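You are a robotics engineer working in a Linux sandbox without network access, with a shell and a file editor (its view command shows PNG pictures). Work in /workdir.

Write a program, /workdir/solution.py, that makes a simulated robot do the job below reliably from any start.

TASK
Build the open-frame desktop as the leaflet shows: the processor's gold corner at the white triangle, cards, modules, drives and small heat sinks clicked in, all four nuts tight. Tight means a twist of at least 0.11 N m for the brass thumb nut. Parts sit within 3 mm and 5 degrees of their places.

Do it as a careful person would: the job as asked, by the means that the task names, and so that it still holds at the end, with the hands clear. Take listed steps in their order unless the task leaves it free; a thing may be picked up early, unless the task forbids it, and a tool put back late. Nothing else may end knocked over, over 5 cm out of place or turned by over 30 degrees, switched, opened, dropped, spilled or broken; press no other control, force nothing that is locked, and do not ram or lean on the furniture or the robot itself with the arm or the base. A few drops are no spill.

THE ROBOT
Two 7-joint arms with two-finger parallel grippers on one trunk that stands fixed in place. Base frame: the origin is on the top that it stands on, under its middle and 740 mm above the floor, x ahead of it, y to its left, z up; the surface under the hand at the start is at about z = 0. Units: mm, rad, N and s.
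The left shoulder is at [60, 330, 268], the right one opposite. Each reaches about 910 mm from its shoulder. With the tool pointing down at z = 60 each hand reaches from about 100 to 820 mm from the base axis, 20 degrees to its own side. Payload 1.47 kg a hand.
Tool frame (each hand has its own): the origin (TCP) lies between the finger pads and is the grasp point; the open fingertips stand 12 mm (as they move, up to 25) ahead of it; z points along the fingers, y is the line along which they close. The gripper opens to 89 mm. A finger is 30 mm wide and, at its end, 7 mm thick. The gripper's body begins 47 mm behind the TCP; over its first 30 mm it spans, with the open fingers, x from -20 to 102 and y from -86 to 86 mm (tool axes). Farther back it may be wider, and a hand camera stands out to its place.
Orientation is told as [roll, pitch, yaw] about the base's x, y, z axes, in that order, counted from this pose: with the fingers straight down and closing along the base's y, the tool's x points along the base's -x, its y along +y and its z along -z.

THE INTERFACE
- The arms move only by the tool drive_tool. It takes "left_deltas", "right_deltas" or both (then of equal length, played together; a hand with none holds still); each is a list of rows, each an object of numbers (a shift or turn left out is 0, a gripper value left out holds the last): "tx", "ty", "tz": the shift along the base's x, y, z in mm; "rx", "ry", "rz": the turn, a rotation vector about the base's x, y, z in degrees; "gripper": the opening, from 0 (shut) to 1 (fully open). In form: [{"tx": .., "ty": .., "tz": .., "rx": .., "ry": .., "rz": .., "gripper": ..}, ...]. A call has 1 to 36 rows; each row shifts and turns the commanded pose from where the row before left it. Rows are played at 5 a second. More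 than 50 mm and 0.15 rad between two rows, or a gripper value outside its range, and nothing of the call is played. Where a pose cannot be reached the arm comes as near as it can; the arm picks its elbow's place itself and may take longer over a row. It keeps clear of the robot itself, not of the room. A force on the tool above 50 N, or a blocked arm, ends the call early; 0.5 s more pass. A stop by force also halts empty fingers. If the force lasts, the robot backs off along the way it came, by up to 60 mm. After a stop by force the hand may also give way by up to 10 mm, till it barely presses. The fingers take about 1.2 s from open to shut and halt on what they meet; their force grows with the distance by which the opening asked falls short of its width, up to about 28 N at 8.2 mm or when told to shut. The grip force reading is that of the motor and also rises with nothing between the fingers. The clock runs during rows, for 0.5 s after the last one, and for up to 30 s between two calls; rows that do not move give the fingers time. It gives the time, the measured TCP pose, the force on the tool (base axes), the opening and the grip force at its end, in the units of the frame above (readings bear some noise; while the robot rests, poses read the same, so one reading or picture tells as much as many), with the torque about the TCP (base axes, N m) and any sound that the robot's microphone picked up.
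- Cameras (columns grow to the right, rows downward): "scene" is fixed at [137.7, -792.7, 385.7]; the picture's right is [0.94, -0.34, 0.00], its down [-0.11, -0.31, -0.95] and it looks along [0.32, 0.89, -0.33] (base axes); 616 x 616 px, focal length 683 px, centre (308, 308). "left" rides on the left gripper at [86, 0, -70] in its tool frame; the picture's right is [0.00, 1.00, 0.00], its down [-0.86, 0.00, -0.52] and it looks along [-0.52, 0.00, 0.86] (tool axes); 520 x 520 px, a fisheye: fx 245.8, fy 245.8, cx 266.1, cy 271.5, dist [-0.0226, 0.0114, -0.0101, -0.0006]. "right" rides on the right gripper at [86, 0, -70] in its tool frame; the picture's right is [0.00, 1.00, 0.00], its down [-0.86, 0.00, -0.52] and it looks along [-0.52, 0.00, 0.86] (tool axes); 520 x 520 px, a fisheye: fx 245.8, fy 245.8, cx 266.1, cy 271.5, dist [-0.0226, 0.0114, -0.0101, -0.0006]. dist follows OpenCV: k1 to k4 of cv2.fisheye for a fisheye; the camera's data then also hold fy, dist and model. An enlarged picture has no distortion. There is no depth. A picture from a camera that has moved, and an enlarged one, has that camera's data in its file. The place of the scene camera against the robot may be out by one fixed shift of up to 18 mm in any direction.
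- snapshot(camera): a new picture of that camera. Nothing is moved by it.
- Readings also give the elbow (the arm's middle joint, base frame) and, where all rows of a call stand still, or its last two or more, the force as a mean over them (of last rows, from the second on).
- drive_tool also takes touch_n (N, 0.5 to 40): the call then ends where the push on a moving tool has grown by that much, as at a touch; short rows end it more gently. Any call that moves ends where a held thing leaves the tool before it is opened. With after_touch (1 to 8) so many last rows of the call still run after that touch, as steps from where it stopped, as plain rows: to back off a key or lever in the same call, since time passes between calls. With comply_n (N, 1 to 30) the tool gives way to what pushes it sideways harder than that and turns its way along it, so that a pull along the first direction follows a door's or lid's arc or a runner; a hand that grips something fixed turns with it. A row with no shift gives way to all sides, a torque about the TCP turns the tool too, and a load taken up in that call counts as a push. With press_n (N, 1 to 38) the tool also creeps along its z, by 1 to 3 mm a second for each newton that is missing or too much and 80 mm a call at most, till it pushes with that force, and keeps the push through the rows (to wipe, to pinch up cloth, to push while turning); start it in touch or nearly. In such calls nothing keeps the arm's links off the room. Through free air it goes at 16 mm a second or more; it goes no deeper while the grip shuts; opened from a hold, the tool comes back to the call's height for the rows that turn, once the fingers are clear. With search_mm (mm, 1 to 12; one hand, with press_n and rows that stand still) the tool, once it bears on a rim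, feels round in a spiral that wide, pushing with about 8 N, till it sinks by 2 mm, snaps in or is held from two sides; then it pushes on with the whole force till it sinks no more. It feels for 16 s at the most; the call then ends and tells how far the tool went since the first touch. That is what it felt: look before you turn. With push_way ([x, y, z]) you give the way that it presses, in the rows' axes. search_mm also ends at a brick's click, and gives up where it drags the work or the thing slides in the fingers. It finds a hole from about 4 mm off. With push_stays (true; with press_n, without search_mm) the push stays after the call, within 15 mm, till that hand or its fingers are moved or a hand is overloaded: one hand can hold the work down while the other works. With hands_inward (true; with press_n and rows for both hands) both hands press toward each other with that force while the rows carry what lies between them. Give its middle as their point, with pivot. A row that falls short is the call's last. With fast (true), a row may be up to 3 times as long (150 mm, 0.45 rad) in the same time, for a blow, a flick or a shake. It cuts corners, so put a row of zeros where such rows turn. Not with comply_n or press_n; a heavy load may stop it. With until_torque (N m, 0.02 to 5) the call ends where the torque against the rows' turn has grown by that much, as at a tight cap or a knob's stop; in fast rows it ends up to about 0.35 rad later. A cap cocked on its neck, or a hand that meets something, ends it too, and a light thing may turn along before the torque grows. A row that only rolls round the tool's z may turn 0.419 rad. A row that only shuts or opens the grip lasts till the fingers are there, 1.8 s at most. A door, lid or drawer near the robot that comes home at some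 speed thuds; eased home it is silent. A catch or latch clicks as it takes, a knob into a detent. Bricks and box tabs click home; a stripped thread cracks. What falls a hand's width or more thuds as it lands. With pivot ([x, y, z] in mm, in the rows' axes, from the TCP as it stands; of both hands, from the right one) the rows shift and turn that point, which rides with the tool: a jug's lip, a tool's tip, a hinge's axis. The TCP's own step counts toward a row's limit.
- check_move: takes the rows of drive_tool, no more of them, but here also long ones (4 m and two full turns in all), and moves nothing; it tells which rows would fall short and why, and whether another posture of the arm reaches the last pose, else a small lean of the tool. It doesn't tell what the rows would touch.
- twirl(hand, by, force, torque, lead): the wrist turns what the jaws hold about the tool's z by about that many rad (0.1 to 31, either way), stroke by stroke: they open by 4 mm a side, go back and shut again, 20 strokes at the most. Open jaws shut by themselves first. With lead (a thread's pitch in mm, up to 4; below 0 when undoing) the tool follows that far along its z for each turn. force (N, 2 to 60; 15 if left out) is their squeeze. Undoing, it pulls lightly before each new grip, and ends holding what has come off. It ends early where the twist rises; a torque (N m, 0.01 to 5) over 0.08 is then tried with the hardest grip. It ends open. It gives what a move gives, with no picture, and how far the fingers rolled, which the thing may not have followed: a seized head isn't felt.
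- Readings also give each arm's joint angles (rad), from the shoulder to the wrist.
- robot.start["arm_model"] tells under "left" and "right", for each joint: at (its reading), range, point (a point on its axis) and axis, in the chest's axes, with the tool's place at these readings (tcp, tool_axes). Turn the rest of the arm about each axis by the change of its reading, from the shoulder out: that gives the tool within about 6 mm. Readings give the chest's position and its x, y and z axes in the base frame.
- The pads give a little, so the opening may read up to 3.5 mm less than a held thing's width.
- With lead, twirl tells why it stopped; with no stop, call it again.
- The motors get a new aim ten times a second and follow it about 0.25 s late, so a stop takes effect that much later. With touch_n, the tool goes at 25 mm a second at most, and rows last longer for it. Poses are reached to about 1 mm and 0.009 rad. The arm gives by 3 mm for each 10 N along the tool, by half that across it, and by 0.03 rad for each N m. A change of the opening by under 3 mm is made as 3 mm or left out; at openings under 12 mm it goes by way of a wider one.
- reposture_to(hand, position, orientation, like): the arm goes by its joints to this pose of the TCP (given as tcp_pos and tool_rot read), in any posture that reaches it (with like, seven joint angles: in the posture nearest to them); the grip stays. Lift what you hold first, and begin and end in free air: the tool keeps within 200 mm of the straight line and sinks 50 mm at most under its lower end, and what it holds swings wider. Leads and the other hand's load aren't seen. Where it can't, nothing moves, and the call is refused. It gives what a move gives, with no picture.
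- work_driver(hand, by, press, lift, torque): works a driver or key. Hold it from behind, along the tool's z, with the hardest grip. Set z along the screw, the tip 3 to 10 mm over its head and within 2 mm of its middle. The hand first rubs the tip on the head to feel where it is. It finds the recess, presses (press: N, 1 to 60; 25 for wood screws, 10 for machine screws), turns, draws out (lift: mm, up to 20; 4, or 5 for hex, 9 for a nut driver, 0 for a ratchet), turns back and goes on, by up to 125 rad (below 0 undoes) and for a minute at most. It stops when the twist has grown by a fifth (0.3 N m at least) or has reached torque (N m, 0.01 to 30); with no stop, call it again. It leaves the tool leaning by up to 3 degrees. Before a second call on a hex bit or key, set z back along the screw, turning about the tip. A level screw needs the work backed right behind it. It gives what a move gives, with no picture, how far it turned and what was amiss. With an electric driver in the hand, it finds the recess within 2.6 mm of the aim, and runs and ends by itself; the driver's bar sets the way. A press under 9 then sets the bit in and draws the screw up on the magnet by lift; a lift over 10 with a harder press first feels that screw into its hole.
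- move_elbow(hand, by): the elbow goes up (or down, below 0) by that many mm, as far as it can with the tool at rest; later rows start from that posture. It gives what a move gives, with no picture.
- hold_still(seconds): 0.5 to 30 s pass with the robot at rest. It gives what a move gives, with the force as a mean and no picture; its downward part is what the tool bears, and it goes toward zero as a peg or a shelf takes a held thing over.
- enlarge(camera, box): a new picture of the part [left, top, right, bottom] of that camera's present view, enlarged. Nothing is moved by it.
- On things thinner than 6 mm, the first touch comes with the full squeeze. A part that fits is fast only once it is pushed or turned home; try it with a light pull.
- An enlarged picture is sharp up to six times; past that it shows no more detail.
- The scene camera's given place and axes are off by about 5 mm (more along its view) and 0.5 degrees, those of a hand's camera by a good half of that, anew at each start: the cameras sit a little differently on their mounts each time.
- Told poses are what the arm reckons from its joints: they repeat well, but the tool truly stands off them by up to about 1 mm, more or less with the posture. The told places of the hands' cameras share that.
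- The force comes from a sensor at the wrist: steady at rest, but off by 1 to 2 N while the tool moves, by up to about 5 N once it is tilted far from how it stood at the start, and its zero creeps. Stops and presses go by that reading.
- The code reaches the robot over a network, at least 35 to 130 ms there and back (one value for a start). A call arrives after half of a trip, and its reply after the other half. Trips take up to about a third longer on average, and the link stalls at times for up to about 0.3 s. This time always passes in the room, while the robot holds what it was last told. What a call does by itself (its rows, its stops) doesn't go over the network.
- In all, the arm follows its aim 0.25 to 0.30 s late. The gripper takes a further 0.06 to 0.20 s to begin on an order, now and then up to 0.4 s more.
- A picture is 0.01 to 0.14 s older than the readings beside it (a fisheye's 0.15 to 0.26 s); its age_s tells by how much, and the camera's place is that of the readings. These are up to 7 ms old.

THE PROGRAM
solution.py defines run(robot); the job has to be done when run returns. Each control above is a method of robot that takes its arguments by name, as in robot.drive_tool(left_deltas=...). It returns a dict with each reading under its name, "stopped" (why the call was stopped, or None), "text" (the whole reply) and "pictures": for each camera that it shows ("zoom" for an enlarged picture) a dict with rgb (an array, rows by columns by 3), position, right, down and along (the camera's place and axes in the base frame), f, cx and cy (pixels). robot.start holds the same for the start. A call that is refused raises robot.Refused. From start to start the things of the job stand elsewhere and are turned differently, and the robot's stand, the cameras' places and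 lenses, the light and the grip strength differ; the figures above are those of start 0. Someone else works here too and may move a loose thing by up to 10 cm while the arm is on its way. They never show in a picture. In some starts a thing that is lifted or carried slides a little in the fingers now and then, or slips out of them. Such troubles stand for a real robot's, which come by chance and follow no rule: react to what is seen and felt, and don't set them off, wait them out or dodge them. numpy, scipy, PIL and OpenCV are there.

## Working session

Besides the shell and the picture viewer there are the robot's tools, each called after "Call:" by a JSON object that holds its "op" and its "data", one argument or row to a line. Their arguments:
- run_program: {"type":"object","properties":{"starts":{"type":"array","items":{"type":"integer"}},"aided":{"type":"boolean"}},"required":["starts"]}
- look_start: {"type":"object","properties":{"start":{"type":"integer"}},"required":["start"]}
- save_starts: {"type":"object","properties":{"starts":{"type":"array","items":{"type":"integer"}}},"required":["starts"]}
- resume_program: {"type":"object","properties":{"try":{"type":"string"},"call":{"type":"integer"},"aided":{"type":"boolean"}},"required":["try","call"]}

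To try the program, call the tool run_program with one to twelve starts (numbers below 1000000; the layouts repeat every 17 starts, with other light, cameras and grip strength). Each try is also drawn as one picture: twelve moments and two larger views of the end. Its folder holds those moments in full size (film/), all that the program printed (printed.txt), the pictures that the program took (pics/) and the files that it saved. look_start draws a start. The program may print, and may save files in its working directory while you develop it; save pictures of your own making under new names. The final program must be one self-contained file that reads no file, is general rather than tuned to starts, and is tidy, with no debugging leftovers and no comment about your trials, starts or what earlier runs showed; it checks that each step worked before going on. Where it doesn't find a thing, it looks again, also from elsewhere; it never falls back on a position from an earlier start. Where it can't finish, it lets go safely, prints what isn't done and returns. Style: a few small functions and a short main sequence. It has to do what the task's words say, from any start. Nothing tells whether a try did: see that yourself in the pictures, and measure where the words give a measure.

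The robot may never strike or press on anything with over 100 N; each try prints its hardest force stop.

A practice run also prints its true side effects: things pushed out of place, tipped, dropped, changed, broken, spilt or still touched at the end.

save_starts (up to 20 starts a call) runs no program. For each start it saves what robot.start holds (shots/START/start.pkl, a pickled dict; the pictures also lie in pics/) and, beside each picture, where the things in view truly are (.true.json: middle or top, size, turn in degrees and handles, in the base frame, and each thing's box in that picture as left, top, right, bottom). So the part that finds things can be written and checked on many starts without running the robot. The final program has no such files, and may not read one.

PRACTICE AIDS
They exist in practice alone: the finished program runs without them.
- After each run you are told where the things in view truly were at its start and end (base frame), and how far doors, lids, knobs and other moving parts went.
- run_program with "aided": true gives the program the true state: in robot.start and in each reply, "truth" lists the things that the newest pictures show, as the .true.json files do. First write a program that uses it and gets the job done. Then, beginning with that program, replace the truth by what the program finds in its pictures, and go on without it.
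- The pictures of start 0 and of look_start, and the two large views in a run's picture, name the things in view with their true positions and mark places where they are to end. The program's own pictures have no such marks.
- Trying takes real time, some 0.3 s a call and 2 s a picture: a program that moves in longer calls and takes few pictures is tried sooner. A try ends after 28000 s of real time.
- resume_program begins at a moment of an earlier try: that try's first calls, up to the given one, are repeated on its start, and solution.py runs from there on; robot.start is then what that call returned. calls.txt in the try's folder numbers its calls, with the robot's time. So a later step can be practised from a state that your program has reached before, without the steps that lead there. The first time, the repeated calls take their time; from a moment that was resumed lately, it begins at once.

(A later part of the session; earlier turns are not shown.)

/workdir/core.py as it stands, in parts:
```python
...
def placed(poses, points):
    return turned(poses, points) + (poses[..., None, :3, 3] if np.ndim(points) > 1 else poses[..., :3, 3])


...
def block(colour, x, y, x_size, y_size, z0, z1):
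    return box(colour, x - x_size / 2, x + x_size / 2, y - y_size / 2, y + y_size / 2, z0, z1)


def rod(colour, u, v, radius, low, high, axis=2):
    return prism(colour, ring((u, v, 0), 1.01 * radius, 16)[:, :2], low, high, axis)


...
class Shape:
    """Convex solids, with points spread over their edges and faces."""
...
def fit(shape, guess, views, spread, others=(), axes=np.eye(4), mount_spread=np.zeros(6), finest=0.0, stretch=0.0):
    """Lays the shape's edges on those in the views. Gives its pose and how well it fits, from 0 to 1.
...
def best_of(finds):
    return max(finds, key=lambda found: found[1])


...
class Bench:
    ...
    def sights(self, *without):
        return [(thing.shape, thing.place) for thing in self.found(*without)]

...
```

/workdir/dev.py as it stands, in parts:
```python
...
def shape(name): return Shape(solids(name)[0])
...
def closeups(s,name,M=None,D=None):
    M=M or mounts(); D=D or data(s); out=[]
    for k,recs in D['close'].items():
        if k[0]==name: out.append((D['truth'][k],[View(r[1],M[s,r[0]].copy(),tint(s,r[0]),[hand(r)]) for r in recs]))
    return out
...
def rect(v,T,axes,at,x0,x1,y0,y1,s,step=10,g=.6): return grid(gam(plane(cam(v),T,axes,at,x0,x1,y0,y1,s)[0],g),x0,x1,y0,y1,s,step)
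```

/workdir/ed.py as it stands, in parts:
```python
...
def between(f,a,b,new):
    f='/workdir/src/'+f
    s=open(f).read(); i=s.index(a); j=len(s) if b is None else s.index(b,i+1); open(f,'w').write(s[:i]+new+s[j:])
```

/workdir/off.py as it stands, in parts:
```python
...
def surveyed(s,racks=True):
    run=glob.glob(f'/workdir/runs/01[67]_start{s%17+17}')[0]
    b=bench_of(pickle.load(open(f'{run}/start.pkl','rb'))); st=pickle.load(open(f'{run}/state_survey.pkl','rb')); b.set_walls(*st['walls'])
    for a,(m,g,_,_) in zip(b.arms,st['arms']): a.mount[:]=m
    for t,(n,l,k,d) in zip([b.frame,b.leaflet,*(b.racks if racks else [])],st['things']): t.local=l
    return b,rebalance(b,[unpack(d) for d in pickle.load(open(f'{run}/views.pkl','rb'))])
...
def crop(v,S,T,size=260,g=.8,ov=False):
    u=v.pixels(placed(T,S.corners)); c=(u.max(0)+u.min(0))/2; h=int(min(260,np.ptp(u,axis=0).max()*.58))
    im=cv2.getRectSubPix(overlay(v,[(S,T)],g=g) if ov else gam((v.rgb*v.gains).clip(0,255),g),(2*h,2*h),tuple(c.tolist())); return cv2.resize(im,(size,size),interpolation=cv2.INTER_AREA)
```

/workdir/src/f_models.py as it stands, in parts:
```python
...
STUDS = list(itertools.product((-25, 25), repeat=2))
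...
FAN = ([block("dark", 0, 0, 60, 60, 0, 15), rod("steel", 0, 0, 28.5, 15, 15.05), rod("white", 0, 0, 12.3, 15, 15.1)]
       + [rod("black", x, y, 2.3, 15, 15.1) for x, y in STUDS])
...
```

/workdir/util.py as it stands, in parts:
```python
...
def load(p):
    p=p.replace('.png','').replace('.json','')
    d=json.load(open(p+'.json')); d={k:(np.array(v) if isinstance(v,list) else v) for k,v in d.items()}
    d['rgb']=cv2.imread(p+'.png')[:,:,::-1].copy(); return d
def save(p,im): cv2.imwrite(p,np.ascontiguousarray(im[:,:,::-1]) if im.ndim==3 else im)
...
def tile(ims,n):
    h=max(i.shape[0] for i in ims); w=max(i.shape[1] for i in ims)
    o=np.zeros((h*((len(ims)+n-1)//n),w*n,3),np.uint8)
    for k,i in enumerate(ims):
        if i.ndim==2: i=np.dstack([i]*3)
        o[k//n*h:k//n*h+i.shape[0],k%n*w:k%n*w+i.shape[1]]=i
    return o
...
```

```bash
cd /workdir; for f in off.py devlog.py dev.py build.py ed.py exp.py exp_all.py lg.py ov.py t1.py t4.py t5.py t7.py; do echo "### $f"; cat $f; done
```

```text
### off.py
"""offline benches: live(run) from a try's pictures, old(s) from the stored layouts"""
from dev import *
import os,types,functools
from core import *
import core as C
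def truth(s):
    T={}
    for f in glob.glob(f'/workdir/shots/{s%17}/pics/*.true.json'):
        for t in json.load(open(f))['things']: T[t['name'],tuple(t['centre'])]=t
    for t in data(s%17)['truth'].values(): T[t['name'],tuple(t['centre'])]=t
    return list(T.values())
def err(T,p,place): return min([np.linalg.norm(placed(place,p.shape.middle)-t['centre']) for t in T if t['name'].endswith(p.name)] or [-1])
def bench_of(st): return Bench(types.SimpleNamespace(start=st))
def live(run,first=8,last=27):
    b=bench_of(pickle.load(open(f'/workdir/runs/{run}/start.pkl','rb'))); s=pickle.load(open(f'/workdir/runs/{run}/state_survey.pkl','rb'))
    b.set_walls(*s['walls'])
    for a,(m,g,_,_) in zip(b.arms,s['arms']): a.mount[:]=m
    for t,(n,l,k,d) in zip([b.frame,b.leaflet,*b.racks],s['things']): t.local=l
    calls=[l.split() for l in open(f'/workdir/runs/{run}/dev.txt') if ' repos ' in l]; V=[]
    for f in sorted(glob.glob(f'/workdir/runs/{run}/pics/*zoom*.png')):
        n=int(os.path.basename(f).split('_')[0])
        if n>s['n']: continue
        side=[c[3] for c in calls if int(c[0])<n][-1]; a=b.arms[side=='r']; V.append((n,View(load(f),a.mount,a.gains))); a.gains=V[-1][1].gains
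    return b,[v for n,v in sorted(V,key=lambda x:x[0])][first:last]
def old(s):
    M=mounts(); D=data(s); b=bench_of(pickle.load(open(f'/workdir/shots/{s}/start.pkl','rb'))); L=pickle.load(open(f'/workdir/data/lay{s}.pkl','rb'))
    for t,p in zip([b.frame,b.leaflet,*b.racks],L): t.put(p)
    V=[View(r[1],M[s,r[0]].copy(),riders=[(hand_shape(89),r[3])]) for r in D['survey']]
    b.set_walls(table_edge(V,0,b.leaflet.place[0,3]+120),table_edge(V,1,b.left-40)+6)
    return b,V
_sh={}
def shp(sol):
    k=pickle.dumps([r.round(2).tolist() for c,r in sol[:3]]+[len(sol)])
    if k not in _sh: _sh[k]=Shape([(c.replace('metal','steel'),r) for c,r in sol])
    return _sh[k]
def unpack(d):
    v=View.__new__(View); v.rgb=cv2.imdecode(d['jpg'],1); v.lens=d['lens']; v.told=d['told']; v.mount=d['mount']; v.gains=d['gains']; v.riders=[(shp(s),p) for s,p in d['riders']]; return v
def surveyed(s,racks=True):
    run=glob.glob(f'/workdir/runs/01[67]_start{s%17+17}')[0]
    b=bench_of(pickle.load(open(f'{run}/start.pkl','rb'))); st=pickle.load(open(f'{run}/state_survey.pkl','rb')); b.set_walls(*st['walls'])
    for a,(m,g,_,_) in zip(b.arms,st['arms']): a.mount[:]=m
    for t,(n,l,k,d) in zip([b.frame,b.leaflet,*(b.racks if racks else [])],st['things']): t.local=l
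    return b,rebalance(b,[unpack(d) for d in pickle.load(open(f'{run}/views.pkl','rb'))])
def mosaic(V,x0=-50,x1=720,y0=-520,y1=740,s=1.,z=0):
    U,W=np.meshgrid(np.arange(y1,y0,-1/s),np.arange(x1,x0,-1/s)); P=np.stack([W,U,0*U+z],-1); best=np.full(U.shape,1e9); out=np.zeros(U.shape+(3,))
    for v in V:
        px=v.pixels(P); c=np.linalg.norm((P-v.camera[:3,3])[...,:2],axis=-1)+1e6*~v.shows(P)+3e5*(px[...,1]>v.lens['cy']+.42*v.lens['f']); m=(c<best)&(c<1e6); out[m]=v.colours(px)[m]; best[m]=c[m]
    return out.clip(0,255).astype(np.uint8)
def rebalance(b,V):
    for v in V:
        a=min(b.arms,key=lambda a:np.abs(a.mount-v.mount).max()); v.gains=a.tint*table_gains(v.rgb*a.tint,.08)[1]
    return V
@functools.lru_cache()
def bench_at(run,tag='survey'):
    b=bench_of(pickle.load(open(f'/workdir/runs/{run}/start.pkl','rb'))); s=pickle.load(open(f'/workdir/runs/{run}/state_{tag}.pkl','rb'))
    things=[b.frame,b.leaflet,*b.racks,*b.parts]; bases=things+list(b.arms); b.set_walls(*s['walls']); b.unknown=Boxes(*s['unknown'])
    for a,(m,*_) in zip(b.arms,s['arms']): a.mount[:]=m
    for t,(n,l,k,done) in zip(things,s['things']): t.local=l; t.base=None if k is None else bases[k]
    return b
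def stored(run,k,who=None):
    t=open(f'/workdir/runs/{run}/dev.txt').read().split('=====')[k+1]; out=[]
    for w,n in re.findall(r'fit (\w+) #(\d+)',t):
        if who and w not in who: continue
        d=pickle.load(open(f'/workdir/runs/{run}/ov/{int(n):04d}_{w}.pkl','rb')); d['views']=rebalance(bench_at(run),[unpack(v) for v in d['views']]); d['others']=[(shp(s),p) for s,p in d['others']]; d['who']=w; d['n']=int(n); out.append(d)
    return out
def crop(v,S,T,size=260,g=.8,ov=False):
    u=v.pixels(placed(T,S.corners)); c=(u.max(0)+u.min(0))/2; h=int(min(260,np.ptp(u,axis=0).max()*.58))
    im=cv2.getRectSubPix(overlay(v,[(S,T)],g=g) if ov else gam((v.rgb*v.gains).clip(0,255),g),(2*h,2*h),tuple(c.tolist())); return cv2.resize(im,(size,size),interpolation=cv2.INTER_AREA)
### devlog.py
"""logging wrappers used only while developing"""
import pickle,time,sys,os,functools,numpy as np,cv2
sys.path.insert(0,'/workdir')
LOG=open('dev.txt','w'); N=[0]; T0=time.time(); TRUTH={}; ROBOT=[None]; FITS=[]; JOINTS=False
def log(*a): print(*a,file=LOG,flush=True)
def r(x,n=1): return (np.round(np.asarray(x,float),n)+0).tolist()
class Spy:
    def __init__(s,robot): pickle.dump(robot.start,open('start.pkl','wb')); s._r=robot; s.start=robot.start; s.Refused=robot.Refused; s.last=None
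    def __getattr__(s,name):
        f=getattr(s._r,name)
        def g(**k):
            N[0]+=1
            try: rep=f(**k)
            except s.Refused as e: log(N[0],name,'REFUSED',e); raise
            for t in rep.get('truth') or []: TRUTH.setdefault(t['name'],[]).append((N[0],t))
            if name not in('enlarge','snapshot'):
                s.last=rep; opts={a:b for a,b in k.items() if not a.endswith('_deltas') and a not in('like','position','orientation')}
                side=k.get('hand') or ('left' if 'left_deltas' in k else 'right' if 'right_deltas' in k else None)
                rows=k.get(str(side)+'_deltas'); d=''
                if rows: d='%dx'%len(rows)+str({a:round(b*(1 if a=='gripper' else len(rows)),2) for a,b in rows[0].items() if abs(b)>.004 or a=='gripper'})
                extra={a:b for a,b in rep.items() if b and 'joints allow' not in a and not a.startswith(('left','right','chest','stopped in','hardest')) and a not in('text','pictures','time','truth','stops so far','head pan, tilt')}
                if 'stopped' in extra: extra['stopped']=extra['stopped'].split(':',1)[-1][:55]
                if side: log(' ',N[0],'t%.0f'%rep['time'],name[:5],side[0],d.replace("'",''),str(opts).replace("'",''),'->',r(rep[side+'_tcp_pos']),'F',r(rep[side+'_contact_force']),'g',rep[side+'_finger_gap'],extra or '',*(['J',r(rep[side+'_joint angles'],2),'E',r(rep[side+'_elbow'],0)] if name=='twirl' or 'blocked' in str(rep['stopped']) or JOINTS else []))
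                if name=='twirl' or 'search_mm' in k or (rep.get('heard') and rep['heard']!='snap'): log('     TEXT',' | '.join(l for l in rep['text'].split('\n') if not l.startswith(('left_','right_','chest','time')))[:600])
            return rep
        return g
def near(name,p):
    c=[t['centre'] for n,t in TRUTH.get(name,TRUTH.get('brass '+name,[]))[-12:]]
    return r(min((p-np.array(x) for x in c),key=np.linalg.norm)) if c else ''
def install(G):
    fit0=G['fit']; depth=[0]
    def wrap(name,show=None):
        f=G[name]
        @functools.wraps(f)
        def g(*a,**k):
            t0=time.time(); depth[0]+=1
            try: out=f(*a,**k)
            except G['Trouble'] as e: log(name,'TROUBLE',e); raise
            finally: depth[0]-=1
            if show: log(name,show(a,k,out),'(%.1fs)'%(time.time()-t0))
            return out
        G[name]=g
    wrap('search',lambda a,k,o:'%s r%d q%.2f at %s up %s err %s'%(a[1].name,a[4],o[1],r(G['placed'](o[0],a[1].shape.middle)),r(o[0][2,:3],2),near(a[1].name,G['placed'](o[0],a[1].shape.middle))))
    wrap('calibrate',lambda a,k,o:'%s q%.2f %s'%(a[1].side,o,r(G['step_between'](np.eye(4),a[1].mount)*[1,1,1,1e3,1e3,1e3])))
    wrap('choose',lambda a,k,o:'%s %s %s'%(a[1].name,o[0].side,[(r(g.widths[0]),r(g.tools[0,:3,3],0),r(g.tools[0,:3,2],2),r(g.costs[0])) for g in o[1]]))
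    for n in('locate','meeting','take','offer'): wrap(n)
    def fit(shape,guess,views,spread,others=(),axes=np.eye(4),**k):
        out=fit0(shape,guess,views,spread,others,axes,**k); who=sys._getframe(1).f_code.co_name
        if who in('take','check_hold','check_frame','check_seat','standing'):
            c=G['pose'](shape.middle); d=G['step_between'](guess@c,out[0]@c); R=axes[:3,:3]
            log('  fit',who,'#%d'%N[0],'q%.2f'%out[1],'d',r(d[:3]@R,2),r(d[3:]@R*57.3),'f%d'%views[0].lens['f'])
            FITS.append((N[0],who)); os.makedirs('ov',exist_ok=True); v=views[0]
            im=(255*(v.rgb/255)**.7).astype(np.uint8); p=G['placed'](out[0],shape.edges[0]); p=p[v.sees(p,[(shape,out[0])]+list(others))]
            u=np.rint(v.pixels(p)).astype(int); im[u[:,1],u[:,0]]=im[u[:,1]+1,u[:,0]]=im[u[:,1],u[:,0]+1]=(255,0,255); cv2.imwrite('ov/%04d_%s.jpg'%(N[0],who),im[:,:,::-1])
            pickle.dump(dict(solids=shape.solids,guess=guess,out=out,spread=spread,axes=axes,others=[(s.solids,p) for s,p in others],
                views=[dict(jpg=cv2.imencode('.png',v.rgb)[1],lens=v.lens,told=v.told,mount=v.mount.copy(),gains=v.gains,riders=[(s.solids,p) for s,p in v.riders]) for v in views]),open('ov/%04d_%s.pkl'%(N[0],who),'wb'))
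        return out
    G['fit']=fit
def save_state(b,tag):
    things=[b.frame,b.leaflet,*b.racks,*b.parts]; bases=things+list(b.arms)
    pickle.dump(dict(n=N[0],walls=(b.back,b.left),unknown=(b.unknown.poses,b.unknown.half,b.unknown.radius),arms=[(a.mount,a.tint,a.aim,a.first_view.lens) for a in b.arms],
      things=[(t.name,t.local,bases.index(t.base) if t.base else None,getattr(t,'done',False)) for t in things]),open('state_%s.pkl'%tag,'wb')); log('STATE',tag,'call',N[0],'real %.0f'%(time.time()-T0))
def load_state(G,b,path):
    s=pickle.load(open(path,'rb')); things=[b.frame,b.leaflet,*b.racks,*b.parts]; bases=things+list(b.arms); N[0]=s['n']
    b.set_walls(*s['walls']); b.unknown=G['Boxes'](*s['unknown'])
    for a,(m,g,aim,_) in zip(b.arms,s['arms']): a.mount[:]=m; a.aim=aim
    for t,(n,l,k,done) in zip(things,s['things']): t.local=l; t.base=None if k is None else bases[k]; t.done=done
def resume(G,robot,run,tag):
    s=int(run.split('start')[1]); st=pickle.load(open(f'/workdir/shots/{s%17}/start.pkl','rb')) if not os.path.exists(f'/workdir/runs/{run}/start.pkl') else pickle.load(open(f'/workdir/runs/{run}/start.pkl','rb'))
    now=robot.start; robot.start=st; b=G['Bench'](robot); pickle.dump(st,open('start.pkl','wb'))
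    rep=robot._r.hold_still(seconds=0.5) 
    for a in b.arms: a.read(rep)
    log('resumed',[r(a.joints,2) for a in b.arms])
    load_state(G,b,f'/workdir/runs/{run}/state_{tag}.pkl'); N[0]+=1
    return b
def pack(v): return dict(jpg=cv2.imencode('.png',v.rgb)[1],lens=v.lens,told=v.told,mount=v.mount.copy(),gains=v.gains,riders=[(s.solids,p) for s,p in v.riders])
def save_views(views,name): pickle.dump([pack(v) for v in views],open(name,'wb'))
### dev.py
"""dev helpers: parametrised models (P(..) marks in models.txt), overlay, joint refinement"""
import re,pickle,copy,numpy as np,cv2,scipy.sparse as sp,scipy.sparse.linalg as spl
import core as C
from core import pose,inv,placed,turned,nudged,unit,DEG,X,Y,Z,View,Shape,step_between
from util import *
SRC='/workdir/src/f_models.py'
PAT=re.compile(r'P\((-?[\d.]+)\)')
def section(name):
    t=open(SRC).read(); m=re.search(r'#<'+name+r'\n(.*?)#>\n',t,re.S); return t,m
def solids(name,vals=None):
    t,m=section(name); s=m.group(1)
    v0=[float(x) for x in PAT.findall(s)]; it=iter(v0 if vals is None else vals)
    g=dict(vars(C)); exec(PAT.sub(lambda k:'(%r)'%float(next(it)),s),g); return g[name],np.array(v0)
def shape(name): return Shape(solids(name)[0])
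def store(name,vals):
    t,m=section(name); it=iter(vals); s=PAT.sub(lambda k:'P(%g)'%(round(next(it),2)+0),m.group(1))
    open(SRC,'w').write(t[:m.start(1)]+s+t[m.end(1):])
def ends_of(sol): return np.concatenate([np.stack(p,1) for _,(l,h) in sol for p in ((l,np.roll(l,1,0)),(h,np.roll(h,1,0)),(l,h))])
def overlay(v,things,k=1,g=.7,col=(255,0,255)):
    im=cv2.resize(gam(v.rgb,g),None,fx=k,fy=k,interpolation=cv2.INTER_CUBIC)
    for s,T in things:
        p=placed(T,s.edges[0]); p=p[v.sees(p,things)]
        for u in v.pixels(p): 
            u=np.rint((u+.5)*k-.5).astype(int); im[u[1],u[0]]=col
    return im
def hand(rec,gap=88.8): return (Shape([C.box('dark',*r[:6]) for r in C.finger_rows(gap)[:4]]),rec[3])
def data(s): return pickle.load(open(f'/workdir/data/s{s}.pkl','rb'))
def refine(name,groups,rounds=(1,.5,.3,.2,.15),psig=1.5,slip=(.3,.001),limit=1500,verbose=True,write=True):
    """groups: dicts with pose, views, spread (6), optional others, mount_spread; poses/mounts are updated in place"""
    sol,v0=solids(name); v=v0.copy(); n=len(v)
    for g in groups: g['state']=np.zeros(12+6*len(g['views'])); g['p0']=g['pose'].copy(); g['m0']=g['views'][0].mount.copy(); g['t0']=[w.told.copy() for w in g['views']]
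    sl=np.repeat(slip,3)
    for grain in rounds:
        sol,_=solids(name,v); S=Shape(sol); E=ends_of(sol); dE=np.array([(ends_of(solids(name,v+.01*np.eye(n)[i])[0])-E)*100 for i in range(n)]).reshape(n,-1,2,3)
        blocks=[]
        for g in groups:
            R=[];TR=[]; ms=g.get('mount_spread',np.zeros(6))
            for k,w in enumerate(g['views']):
                t=C.trace(w,S,g['pose'],g.get('others',[]),grain,limit)
                if t is None: continue
                q=placed(inv(g['pose']),t.points); d=E[:,1]-E[:,0]; L=(d*d).sum(1)+1e-9
                f=((q@d.T-(E[:,0]*d).sum(1))/L).clip(0,1); dist=(q*q).sum(1)[:,None]-2*q@E[:,0].T+(E[:,0]**2).sum(1)-2*f*(q@d.T-(E[:,0]*d).sum(1))+f*f*L
                e=dist.argmin(1); f=f[np.arange(len(q)),e]
                local=placed(inv(w.camera),t.points)
                s=np.stack([C.pixels_of(w.lens,local+.01*a)-C.pixels_of(w.lens,local) for a in np.eye(3)],1); s=100*(s*t.across[:,None]).sum(2)
                o=turned(w.camera,s); oc=-np.c_[s,np.cross(local,s)]
                r=np.zeros((len(q),n+len(g['state'])))
                r[:,:n]=np.einsum('nij,ij->in',dE[:,e,0]*(1-f)[:,None]+dE[:,e,1]*f[:,None],o@g['pose'][:3,:3])*psig
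                r[:,n:n+6]=np.c_[o,np.cross(t.points-g['pose'][:3,3],o)]*g['spread']; r[:,n+6:n+12]=oc*ms; r[:,n+12+6*k:n+18+6*k]=oc*sl
                R.append(r.astype(np.float32)); TR.append(t)
            if R: blocks.append((g,np.vstack(R),*(np.concatenate([getattr(t,k) for t in TR]) for k in('weights','places','strengths')),np.zeros(len(g['state']))))
        dv=np.zeros(n)
        for width in (4,3,2,1.5,1.2,1,1,1):
            A=np.eye(n); b=-(v-v0)/psig; keep=[]; sup=[]
            for g,R,W,Pl,St,ch in blocks:
                pull=St*np.exp(-((Pl-(R@np.r_[dv,ch])[:,None])/width)**2/2); ps=pull.sum(1); tr=W*ps/(ps+.25)*.3; aim=(pull*Pl).sum(1)/(ps+1e-9)
                H=(R.T*tr)@R; r=R.T@(tr*aim); Hi=np.linalg.inv(H[n:,n:]+np.eye(len(ch))); rg=r[n:]-g['state']
                A+=H[:n,:n]-H[:n,n:]@Hi@H[n:,:n]; b+=r[:n]-H[:n,n:]@Hi@rg; keep.append((Hi,rg,H[n:,:n])); sup.append(W@np.minimum(1,1.6*ps)/W.sum())
            dv=np.linalg.solve(A,b)
            for (g,R,W,Pl,St,ch),(Hi,rg,Hc) in zip(blocks,keep): ch[:]=Hi@(rg-Hc@dv)
        v=v+dv*psig
        for g,R,W,Pl,St,ch in blocks:
            g['state']+=ch; s=g['state']; g['pose']=nudged(g['p0'],s[:6]*g['spread'])
            if 'mount_spread' in g: g['views'][0].mount[:]=g['m0']@nudged(np.eye(4),s[6:12]*g['mount_spread'])
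            for w,t0,x in zip(g['views'],g['t0'],s[12:].reshape(-1,6)): w.told=t0@nudged(np.eye(4),x*sl)
        if verbose: print(name,'grain',grain,'support %.2f'%np.mean(sup),'max change %.2f'%np.abs(dv*psig).max())
    if write: store(name,v)
    return v,np.sqrt(np.diag(np.linalg.inv(A)))*psig
import functools
@functools.lru_cache()
def tint(s,side): return C.tint_of(pickle.load(open(f'/workdir/shots/{s}/start.pkl','rb'))['pictures'][side]['rgb'][:345])
def mounts(): return pickle.load(open('/workdir/mounts.pkl','rb'))
def closeups(s,name,M=None,D=None):
    M=M or mounts(); D=D or data(s); out=[]
    for k,recs in D['close'].items():
        if k[0]==name: out.append((D['truth'][k],[View(r[1],M[s,r[0]].copy(),tint(s,r[0]),[hand(r)]) for r in recs]))
    return out
def run6(name):
    M=mounts(); out=[]
    for p in pickle.load(open('/workdir/runs/006_start0/log.pkl','rb'))[name]:
        out.append(View(p,M[0,'left' if name in('network card','graphics card','memory stick') else 'right'].copy()))
    return out
def cam(v): c=v.camera; return dict(v.lens,cx=v.lens['cx']-.5,cy=v.lens['cy']-.5,rgb=v.rgb,position=c[:3,3],right=c[:3,0],down=c[:3,1],along=c[:3,2])
def rect(v,T,axes,at,x0,x1,y0,y1,s,step=10,g=.6): return grid(gam(plane(cam(v),T,axes,at,x0,x1,y0,y1,s)[0],g),x0,x1,y0,y1,s,step)
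### build.py
import glob,sys,re
def text(f):
    s=open(f).read()
    s=re.sub(r'^#[<>].*\n','',s,flags=re.M)
    return re.sub(r'\bP\((-?[\d.]+)\)',lambda m:'%g'%(round(float(m.group(1)),1)+0),s).strip('\n')
core='\n\n\n'.join(text(f) for f in sorted(glob.glob('/workdir/src/[a-z]_*.py')))+'\n'
open('/workdir/core.py','w').write(core)
if len(sys.argv)>1:
    open('/workdir/solution.py','w').write(core+''.join('\n\n'+open(f).read() for f in sys.argv[1:] if f!='final'))
### ed.py
def sub(f,a,b,n=1):
    f='/workdir/src/'+f if not f.endswith('.py') or f[1]=='_' else f
    s=open(f).read(); assert s.count(a)>=1,(f,a); open(f,'w').write(s.replace(a,b) if n==0 else s.replace(a,b,n))
def between(f,a,b,new):
    f='/workdir/src/'+f
    s=open(f).read(); i=s.index(a); j=len(s) if b is None else s.index(b,i+1); open(f,'w').write(s[:i]+new+s[j:])
### exp.py
import sys; sys.path.insert(0,'/workdir')
import devlog
from devlog import log, r
def run(robot):
    devlog.install(globals()); robot=devlog.Spy(robot)
    bench=Bench(robot)
    views = [arm.first_view for arm in bench.arms]
    bench.frame.put(search(bench, bench.frame, views, np.array([330, 130]), 200)[0])
    for arm in bench.arms:
        if calibrate(bench, arm) < SURE:
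            locate(bench, bench.frame)
            calibrate(bench, arm)
    leaflet = search(bench, bench.leaflet, views, np.array([620, 100]), 200)
    bench.leaflet.put(leaflet[0])
    bench.unknown = bench.unknown[[0, 2]]
    views = sweep(bench); log('SWEEP',len(views))
    bench.leaflet.put(best_of([leaflet, search(bench, bench.leaflet, views, bench.leaflet.middle, 120)])[0])
    bench.set_walls(table_edge(views, 0, bench.leaflet.place[0, 3] + 120), table_edge(views, 1, bench.left - 40) + 6)
    devlog.save_views(views,'views.pkl'); devlog.save_state(bench,'survey')
    for rack in bench.racks:
        rack.put(search(bench, rack, views, *WHOLE_TABLE)[0])
        views += locate(bench, rack)
    devlog.save_views(views,'views.pkl'); devlog.save_state(bench,'survey'); log('walls',bench.back,bench.left)
    for a in bench.arms: bench.park(a)
### exp_all.py
import sys; sys.path.insert(0,'/workdir')
import devlog, traceback
from devlog import log, r
SURE=0.14
def run(robot):
    devlog.install(globals()); robot=devlog.Spy(robot)
    bench=Bench(robot); survey(bench); devlog.save_state(bench,'survey'); log('walls',bench.back,bench.left)
    for k,part in enumerate(bench.parts):
        log('=====',part.name); devlog.save_state(bench,k); arm=None
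        try:
            locate(bench,part); arm=fetch(bench,part); seat=offer(bench,arm); S=bench.frame.place@seat
            def h(tag):
                d=step_between(S,part.place); log('HEIGHT',tag,r(d[:3]@bench.frame.place[:3,:3],1),'F',r(arm.force),'clicks',arm.clicks); return d[2]
            c0=arm.clicks
            arm.push(4,part.depth+8); z=h('touch')
            if isinstance(part,Nut):
                for i in range(5):
                    rep=arm.call('twirl',hand=arm.side,by=25,lead=0.7,torque=0.15); h('twirl')
                    if rep['stopped'] or 'rose' in rep['text'] or 'rises' in rep['text']: break
                part.put(S,bench.frame); withdraw(arm,18)
            else:
                if z>2.5: arm.push(9,z+8); z=h('9N')
                if z>max(2.5,part.depth-3):
                    arm.drive([{'tz':0}]*5,press_n=10,push_way=[0,0,-1],search_mm=3); z=h('search'); arm.call('hold_still',seconds=.5); arm.aim=arm.place; arm.push(3,3);h('after')
                click=k not in (0,3,4)
                if click: arm.push(15,z+12); h('15N')
                check_hold(bench,arm); h('seen'); part.put(S,bench.frame); withdraw(arm,arm.gap)
                if click and arm.clicks==c0: log('PRESSED',press_home(bench,part))
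            place,q=standing(bench,part); log('STANDING',r(step_between(S,place)*[1,1,1,57,57,57]),'q',r(q,2),'truth',devlog.near(part.name,placed(S,part.shape.middle)))
        except Trouble as e:
            log('FAILED',e)
            for a in bench.arms:
                if a.held:
                    a.slide(raised(a.place,60)); part.put(part.place); part.local=None; a.held=None; bench.go(a,a.parked); a.open_to(89)
    for a in bench.arms: bench.park(a)
    devlog.save_state(bench,'end')
def standing(bench,part):
    return fit(part.shape,part.place,views_round(bench,part.outline(10),230,1),np.array([1,1,2,.02,.02,.02]),bench.sights(part))
### lg.py
"""lg.py RUN [part indices | -v idx]: compact view of dev.txt"""
import sys,re
t=open(f'/workdir/runs/{sys.argv[1]}/dev.txt').read().split('=====')
verbose='-v' in sys.argv; idx=[int(a) for a in sys.argv[2:] if a!='-v'] or range(len(t)-1)
for k in idx:
    L=t[k+1].splitlines(); out=[]
    if verbose:
        print(k,'\n'.join(l[:210].replace(', ',',') for l in L if not ' repos ' in l or 'stopped' in l or 'heard' in l)); continue
    for l in L[1:]:
        w=l.split()
        if l.startswith('STATE'): out.append('@'+w[3])
        elif l.startswith('  fit'): out.append('%s%s:%.1f'%({'take':'T','check_hold':'h','check_frame':'f'}.get(w[1],'s'),w[3][2:],sum(x*x for x in eval(re.search(r'd (\[.*?\])',l).group(1)))**.5))
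        elif l.startswith('search'): out.append('S'+re.search(r'r(\d+) q(\S+)',l).group(1)+'q'+re.search(r' q\d(\S+)',l).group(1))
        elif l.startswith('choose') and 'TROUBLE' not in l: m=re.search(r'(left|right) (\[.*\])',l); g=eval(m.group(2)); out.append(m.group(1)[0].upper()+str([x[0] for x in g]).replace(' ','')) if g[0][3] else None
        elif l.startswith('HEIGHT'): out.append(w[1]+re.search(r'\[.*?\]',l).group(0).replace(' ',''))
        elif l.startswith(('FAILED','PRESSED','STANDING','RETRY')): out.append(l.replace(', ',',')[:130])
        elif 'heard' in l and 'TEXT' not in l: out.append('<'+re.search(r"'heard': '(.*?)'",l).group(1)+'>')
        elif 'passed its limit' in l or 'left the' in l or 'REFUSED' in l: out.append('!'+l.strip()[:12]+l[-60:])
    print(k,L[0].strip()[:9],*out)
### ov.py
"""ov.py COLS run:part:who[:k] ... or run:n,n ; SIZE env"""
import sys,glob,cv2,re,os
from util import *
ims=[]; S=int(os.environ.get('S',390))
for a in sys.argv[2:]:
    run,*rest=a.split(':')
    if len(rest)==1: ns=rest[0].split(',')
    else:
        t=open(f'runs/{run}/dev.txt').read().split('=====')[int(rest[0])+1]; al=re.findall(r'fit (\w+) #(\d+)',t)
        ns=[al[int(k)][1] for k in rest[1].split(',')]
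    for n in ns:
        f=glob.glob(f'runs/{run}/ov/{int(n):04d}_*.jpg')[0]; im=cv2.resize(cv2.imread(f)[:,:,::-1],(S,S),interpolation=cv2.INTER_AREA); cv2.putText(im,run.split('_')[1][5:]+' '+f.split('/')[-1][:-4],(3,14),0,.5,(255,255,0)); ims.append(im)
save('v/a.png',tile(ims,int(sys.argv[1])))
### t1.py
import sys,time
from off import *
for s in map(int,sys.argv[1:]):
    b,V=surveyed(s); T=truth(s); out=[]; t0=time.time()
    for part in sorted(b.parts, key=lambda part: -part.shape.radius):
        p,q=search(b,part,V,*WHOLE_TABLE); part.put(p); e=-1 if 'nut' in part.name else err(T,part,p)
        out.append('%s %d%s'%(part.name.replace('processor c','c').replace('cooler f','f')[:3],q*100,'' if 0<=e<(6.5 if 'card' in part.name else 3.5) else '' if e<0 else '!%d'%e))
    print(s,*out,'%.0fs'%(time.time()-t0),flush=True)
    pickle.dump([p.local for p in b.parts],open(f'data/found{s}.pkl','wb'))
### t4.py
import sys
from off import *
np.set_printoptions(linewidth=200,precision=1,suppress=True)
for run in sys.argv[1:]:
    b=bench_at(run); n=len(open(f'runs/{run}/dev.txt').read().split('====='))-1
    for k in range(n):
        D=stored(run,k,('take','check_hold')); p=b.parts[k]; S=p.shape; st=.003+.5/S.radius; out=[]; local=None; c=pose(S.middle)
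        for i,d in enumerate(D[:4]):
            v=d['views'][0]; tool=v.riders[0][1]; others=[(s,t) for s,t in d['others']]
            if d['who']=='take':
                if i: break
                g=d['guess']; o,q=fit(S,g,[v],np.array([1.5,1.5,.4,.015,.015,.03]),others,stretch=st); dd=step_between(g@c,o@c); out.append('T%d %s'%(q*100,dd[:3]@tool[:3,:3])); corr=inv(d['out'][0])@o
            else:
                g=d['guess']@corr if local is None else tool@local
                o,q=fit(S,g,[v],np.array([.8,.4,1.5,.012,.05,.012]),others,tool,stretch=st); dd=step_between(g@c,o@c); local=inv(tool)@o
                out.append('h%d %s %.1f'%(q*100,dd[:3]@tool[:3,:3],57*dd[3:]@tool[:3,1]))
        if out: print(run[9:],k,p.name[:7],*out)
### t5.py
import sys
from off import *
np.set_printoptions(linewidth=200,precision=2,suppress=True)
name,k=sys.argv[1],int(sys.argv[2]); G=[]
for s in range(0,17,2):
    b,_=surveyed(s); F=pickle.load(open(f'data/found{s}.pkl','rb'))
    for p,l in zip(b.parts,F): p.local=l
    p=b.parts[k]
    for t,V in closeups(s,p.name):
        o,q=best_of(fit(p.shape,p.place,V,np.array([w,w,.5,.01,.01,.03]),b.sights(p)) for w in (1.5,3,6,10))
        print(s,len(V),'%.2f'%q,(placed(o,p.shape.middle)-t['centre']).round(1),end=' | ')
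        if q>.3: G.append(dict(pose=o,views=V,spread=np.array([1,1,.3,.01,.01,.02]),others=b.sights(p)))
for run in ('014_start0','014_start2'):
    if len(open(f'runs/{run}/dev.txt').read().split('====='))>k+1:
      for d in stored(run,k,('take',)):
        o,q=best_of(fit(p.shape,d['guess'],d['views'],np.array([w,w,.4,.015,.015,.03]),d['others'],stretch=.014) for w in (1.5,3,6)); print(run,'%.2f'%q)
        G.append(dict(pose=o,views=d['views'],spread=np.array([1,1,.3,.01,.01,.02]),others=d['others']))
print(solids(name)[1]); v,sd=refine(name,G,rounds=(.4,.3,.2,.15),psig=.6,write=False,verbose=False); print(v,sd,sep='\n')
### t7.py
from dev import *
import time,sys,types,core
from core import *
def bench_of(s):
    st=pickle.load(open(f'shots/{s}/start.pkl','rb')); B=Bench(types.SimpleNamespace(start=st)); D=data(s)
    F,L,PR,CR,PP=pickle.load(open(f'data/lay{s}.pkl','rb')); B.frame.put(F); B.leaflet.put(L); B.racks[0].put(PR); B.racks[1].put(CR)
    B.set_walls(L[0,3]+200,D['wall']+6); B.unknown=NO_BOXES
    T=list(D['truth'].values())
    for p,x in zip(B.parts,PP):
        p.put(x); e=min([np.linalg.norm(p.middle-t['centre']) for t in T if t['name']==p.name] or [0])
        if e>15: p.local=None
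    M=mounts()
    for p in B.parts:
        if 'card' in p.name:
            for t,V in closeups(s,p.name,M,D)[:1]:
                p.put(max(hunt(p.shape,ON_EITHER_FACE,V,t['centre'],20,under=[(Shape(CARD_RACK),CR)],lean=.3,floors=(-1,9))[:1]+hunt(p.shape,UPRIGHT,V,t['centre'],20,under=[(Shape(CARD_RACK),CR)],lean=.2,floors=(0,9))[:1],key=lambda f:f[1])[0])
    return B
def g(p,place,grip): t=place@grip.tools[0]; return 'w%.0f l%.0f'%(grip.widths[0],np.arccos(-t[2,2].clip(-1,1))/DEG)
if __name__=='__main__':
  cache={}
  for s in map(int,sys.argv[2:]):
    B=bench_of(s); o=[]; t00=time.time()
    for p in B.parts:
        if p.name in cache: p.grips=cache[p.name]
        if p.local is not None and (sys.argv[1]=='all' or any(k in p.name for k in sys.argv[1].split(','))):
            t0=time.time(); cache[p.name]=G=p.grips
            try:
                arm,ch=choose(B,p,[(a,at_pick(B,a,p,G)[0]) for a in B.arms]); grip=ch[0]; d=arm.side[0].upper()+g(p,p.place,grip)+' c%.1f'%grip.costs[0]
                while len(ch)>1:
                    arm.held=p; p.base=arm; p.local=inv(grip.tools[0]); meeting(B,arm,p,ch[1]); arm.held=None; arm=arm.other; arm.held=p; p.base=arm; p.local=inv(ch[1].tools[0])
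                    ch[1].costs[:]=0; arm,ch=choose(B,p,[(arm,ch[1])]); grip=ch[0]; d+='>'+arm.side[0].upper()+'w%.0f'%grip.widths[0]
                    if len(d)>40: break
                c,seat,_=at_seat(B,arm,p,grip); d+=' %s c%.1f'%(g(p,seat[0],grip).split()[1],c[0])
            except Trouble as e: d='FAIL '+str(e)[:12]
            for a in B.arms: a.held=None
            o.append('%s[%s %.0fs]'%(p.name.split()[-1 if 'nut' in p.name or 'cooler' in p.name else 0][:3],d,time.time()-t0))
        p.put(B.frame.place@p.seats[0],B.frame)
    print(s,*o,flush=True)
  print({k:len(v.costs) for k,v in cache.items()})
```

```bash
cd /workdir; export OMP_NUM_THREADS=1 OPENBLAS_NUM_THREADS=1; python3 build.py; cat util.py; cat > t8.py <<'E'
from off import *
np.set_printoptions(linewidth=200,precision=2,suppress=True)
ims=[]
for s in (0,2,4):
    b,_=surveyed(s); F=pickle.load(open(f'data/found{s}.pkl','rb'))
    for p,l in zip(b.parts,F): p.local=l
    p=b.parts[3]
    for t,V in closeups(s,p.name):
        o,q=best_of(fit(p.shape,p.place,V,np.array([w,w,.5,.01,.01,.03]),b.sights(p)) for w in (1.5,3,6,10))
        print(s,len(V),q,placed(o,p.shape.middle)-t['centre'],t.get('size'))
        ims+=[crop(V[0],p.shape,o,400),crop(V[0],p.shape,o,400,ov=True)]
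save('v/a.png',tile(ims[::2]+ims[1::2],3))
E
python3 t8.py
```

```text
import json,glob,numpy as np,cv2
def load(p):
    p=p.replace('.png','').replace('.json','')
    d=json.load(open(p+'.json')); d={k:(np.array(v) if isinstance(v,list) else v) for k,v in d.items()}
    d['rgb']=cv2.imread(p+'.png')[:,:,::-1].copy(); return d
def save(p,im): cv2.imwrite(p,np.ascontiguousarray(im[:,:,::-1]) if im.ndim==3 else im)
def project(c,P):
    P=np.asarray(P,float); R=np.array([c['right'],c['down'],c['along']]); q=(P-c['position'])@R.T
    if c.get('model')=='fisheye':
        r=np.hypot(q[...,0],q[...,1]); th=np.arctan2(r,q[...,2]); k=c['dist']
        td=th*(1+k[0]*th**2+k[1]*th**4+k[2]*th**6+k[3]*th**8); s=td/np.maximum(r,1e-9)
        return np.stack([c['cx']+c['f']*s*q[...,0],c['cy']+c['fy']*s*q[...,1]],-1)
    z=np.where(q[...,2]>1e-6,q[...,2],1e-6)
    return np.stack([c['cx']+c['f']*q[...,0]/z,c['cy']+c['f']*q[...,1]/z],-1)
def tile(ims,n):
    h=max(i.shape[0] for i in ims); w=max(i.shape[1] for i in ims)
    o=np.zeros((h*((len(ims)+n-1)//n),w*n,3),np.uint8)
    for k,i in enumerate(ims):
        if i.ndim==2: i=np.dstack([i]*3)
        o[k//n*h:k//n*h+i.shape[0],k%n*w:k%n*w+i.shape[1]]=i
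    return o
def grid(im,x0,x1,y0,y1,s,step,flip=True):
    im=im.copy()
    for x in range(int(np.ceil(x0/step))*step,int(x1),step):
        u=int(round((x-x0)*s)); im[::5,u]=(255,0,0); cv2.putText(im,str(x),(u+1,10),0,.38,(255,255,0))
    for y in range(int(np.floor(y0/step)+1)*step,int(y1)+1,step):
        v=min(int(round((y1-y)*s)),len(im)-1); im[v,::5]=(255,0,0); cv2.putText(im,str(y),(0,v-1),0,.38,(255,255,0))
    return im
def plane(c,T,axes,at,x0,x1,y0,y1,s):
    V,U=np.meshgrid(np.arange(y1,y0,-1/s),np.arange(x0,x1,1/s),indexing='ij'); P=np.full(U.shape+(3,),float(at)); P[...,axes[0]]=U; P[...,axes[1]]=V
    P=P@T[:3,:3].T+T[:3,3]; uv=project(c,P).astype(np.float32)
    return cv2.remap(c['rgb'],uv[...,0],uv[...,1],cv2.INTER_CUBIC),uv,P
def gam(im,g=.6): return (255*(im/255)**g).astype(np.uint8)
def draw_boxes(im,c,B,col=(255,0,0),k=1):
    import itertools
    S=np.array(list(itertools.product((-1,1),repeat=3))); g=np.random.default_rng(0).normal(size=(150,3)); g/=np.linalg.norm(g,axis=1)[:,None]
    for T,h,r in zip(B.poses,B.half,B.radius):
        P=((S*h)@T[:3,:3].T+T[:3,3])[:,None]+g*r
        if ((P-c['position'])@c['along']).min()<30: continue
        uv=project(c,P.reshape(-1,3))*k
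        cv2.polylines(im,[cv2.convexHull(uv.astype(np.int32))],True,col,1)
0 2 0.17739997710569083 [ 0.02 -0.64 -0.68] [60.0, 60.0, 26.0]
2 2 0.2108014593107008 [-1.5   0.29 -0.75] [60.0, 60.0, 26.0]
4 2 0.1681795862645482 [-1.49 -0.07 -0.68] [60.0, 60.0, 26.0]
```

View /workdir/v/a.png

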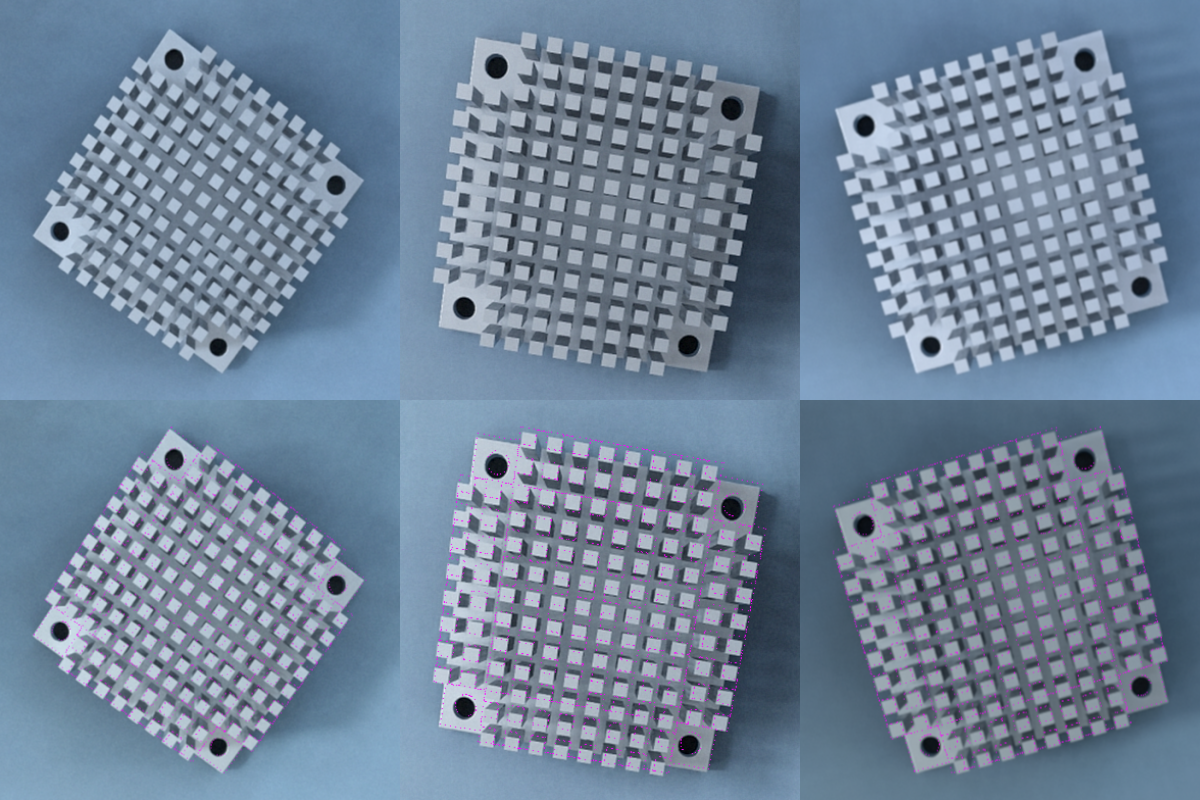

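```bash
cd /workdir; export OMP_NUM_THREADS=1 OPENBLAS_NUM_THREADS=1; python3 - <<'E'
from ed import *
between('f_models.py','#<COOLER','#<FAN','''#<COOLER
COOLER = ([block("grey", 0, 0, P(60), P(60), 0, P(4.5)), block("steel", 0, 0, 60, 39.3, 4.5, 25.9), block("steel", 0, 0, 39.3, 60, 4.5, 25.9)]
          + [block("white", x, y, P(3), P(3), 25.9, P(26)) for x, y in itertools.product(np.linspace(P(-28.5), P(28.5), 12), repeat=2)
             if min(abs(x), abs(y)) < 20] + [rod("black", x, y, P(2.3), 4.5, 4.6) for x, y in STUDS])
#>
''')
E
python3 build.py; python3 t8.py; python3 t5.py COOLER 3
```

```text
0 2 0.1596971499720338 [ 0.01 -0.6  -0.62] [60.0, 60.0, 26.0]
2 2 0.19986312836862122 [-1.41  0.22 -0.89] [60.0, 60.0, 26.0]
4 2 0.16690801955291457 [-1.5  -0.05 -0.87] [60.0, 60.0, 26.0]
0 2 0.16 [ 0.  -0.6 -0.6] | 2 2 0.20 [-1.4  0.2 -0.9] | 4 2 0.17 [-1.5 -0.  -0.9] | 6 2 0.21 [-1.5  0.6 -0.2] | 8 2 0.19 [-1.2 -0.7 -0.4] | 10 2 0.19 [ 0.1 -0.2 -0.7] | 14 2 0.17 [-1.3  0.8 -0.9] | 16 2 0.19 [-0.1  0.8 -0.7] | 014_start0 0.24
014_start2 0.21
[ 60.   60.    4.5   3.    3.   26.  -28.5  28.5   2.3]
[ 60.09  60.02   4.63   0.76   0.73  25.9  -29.62  29.52   2.36]
[0.09 0.09 0.12 0.21 0.21 0.14 0.11 0.13 0.04]
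```

```bash
cd /workdir; export OMP_NUM_THREADS=1 OPENBLAS_NUM_THREADS=1; cat > t8.py <<'E'
from off import *
np.set_printoptions(linewidth=200,precision=2,suppress=True)
ims=[]
S=Shape([block("grey",0,0,60,60,0,4.5),block("any", 0, 0, 59, 39, 4.5, 25), block("any", 0, 0, 39, 59, 4.5, 25)]+[rod("black", x, y, 2.3, 4.5, 4.6) for x, y in STUDS])
for s in (0,2):
    b,_=surveyed(s); F=pickle.load(open(f'data/found{s}.pkl','rb'))
    for p,l in zip(b.parts,F): p.local=l
    p=b.parts[3]
    for t,V in closeups(s,p.name):
        o,q=best_of(fit(S,p.place,V,np.array([w,w,.2,.003,.003,.03]),b.sights(p)) for w in (1.5,3,6,10))
        print(s,len(V),q,placed(o,p.shape.middle)-t['centre'],t.get('size'))
        ims+=[rect(V[0],o,[0,1],26,-35,35,-35,35,9,5,.9)]
save('v/a.png',tile(ims,2))
E
python3 t8.py
```

```text
0 2 0.36175150814573837 [ 0.05 -0.68 -0.4 ] [60.0, 60.0, 26.0]
2 2 0.35541001445017617 [-1.3  -0.13 -0.29] [60.0, 60.0, 26.0]
```

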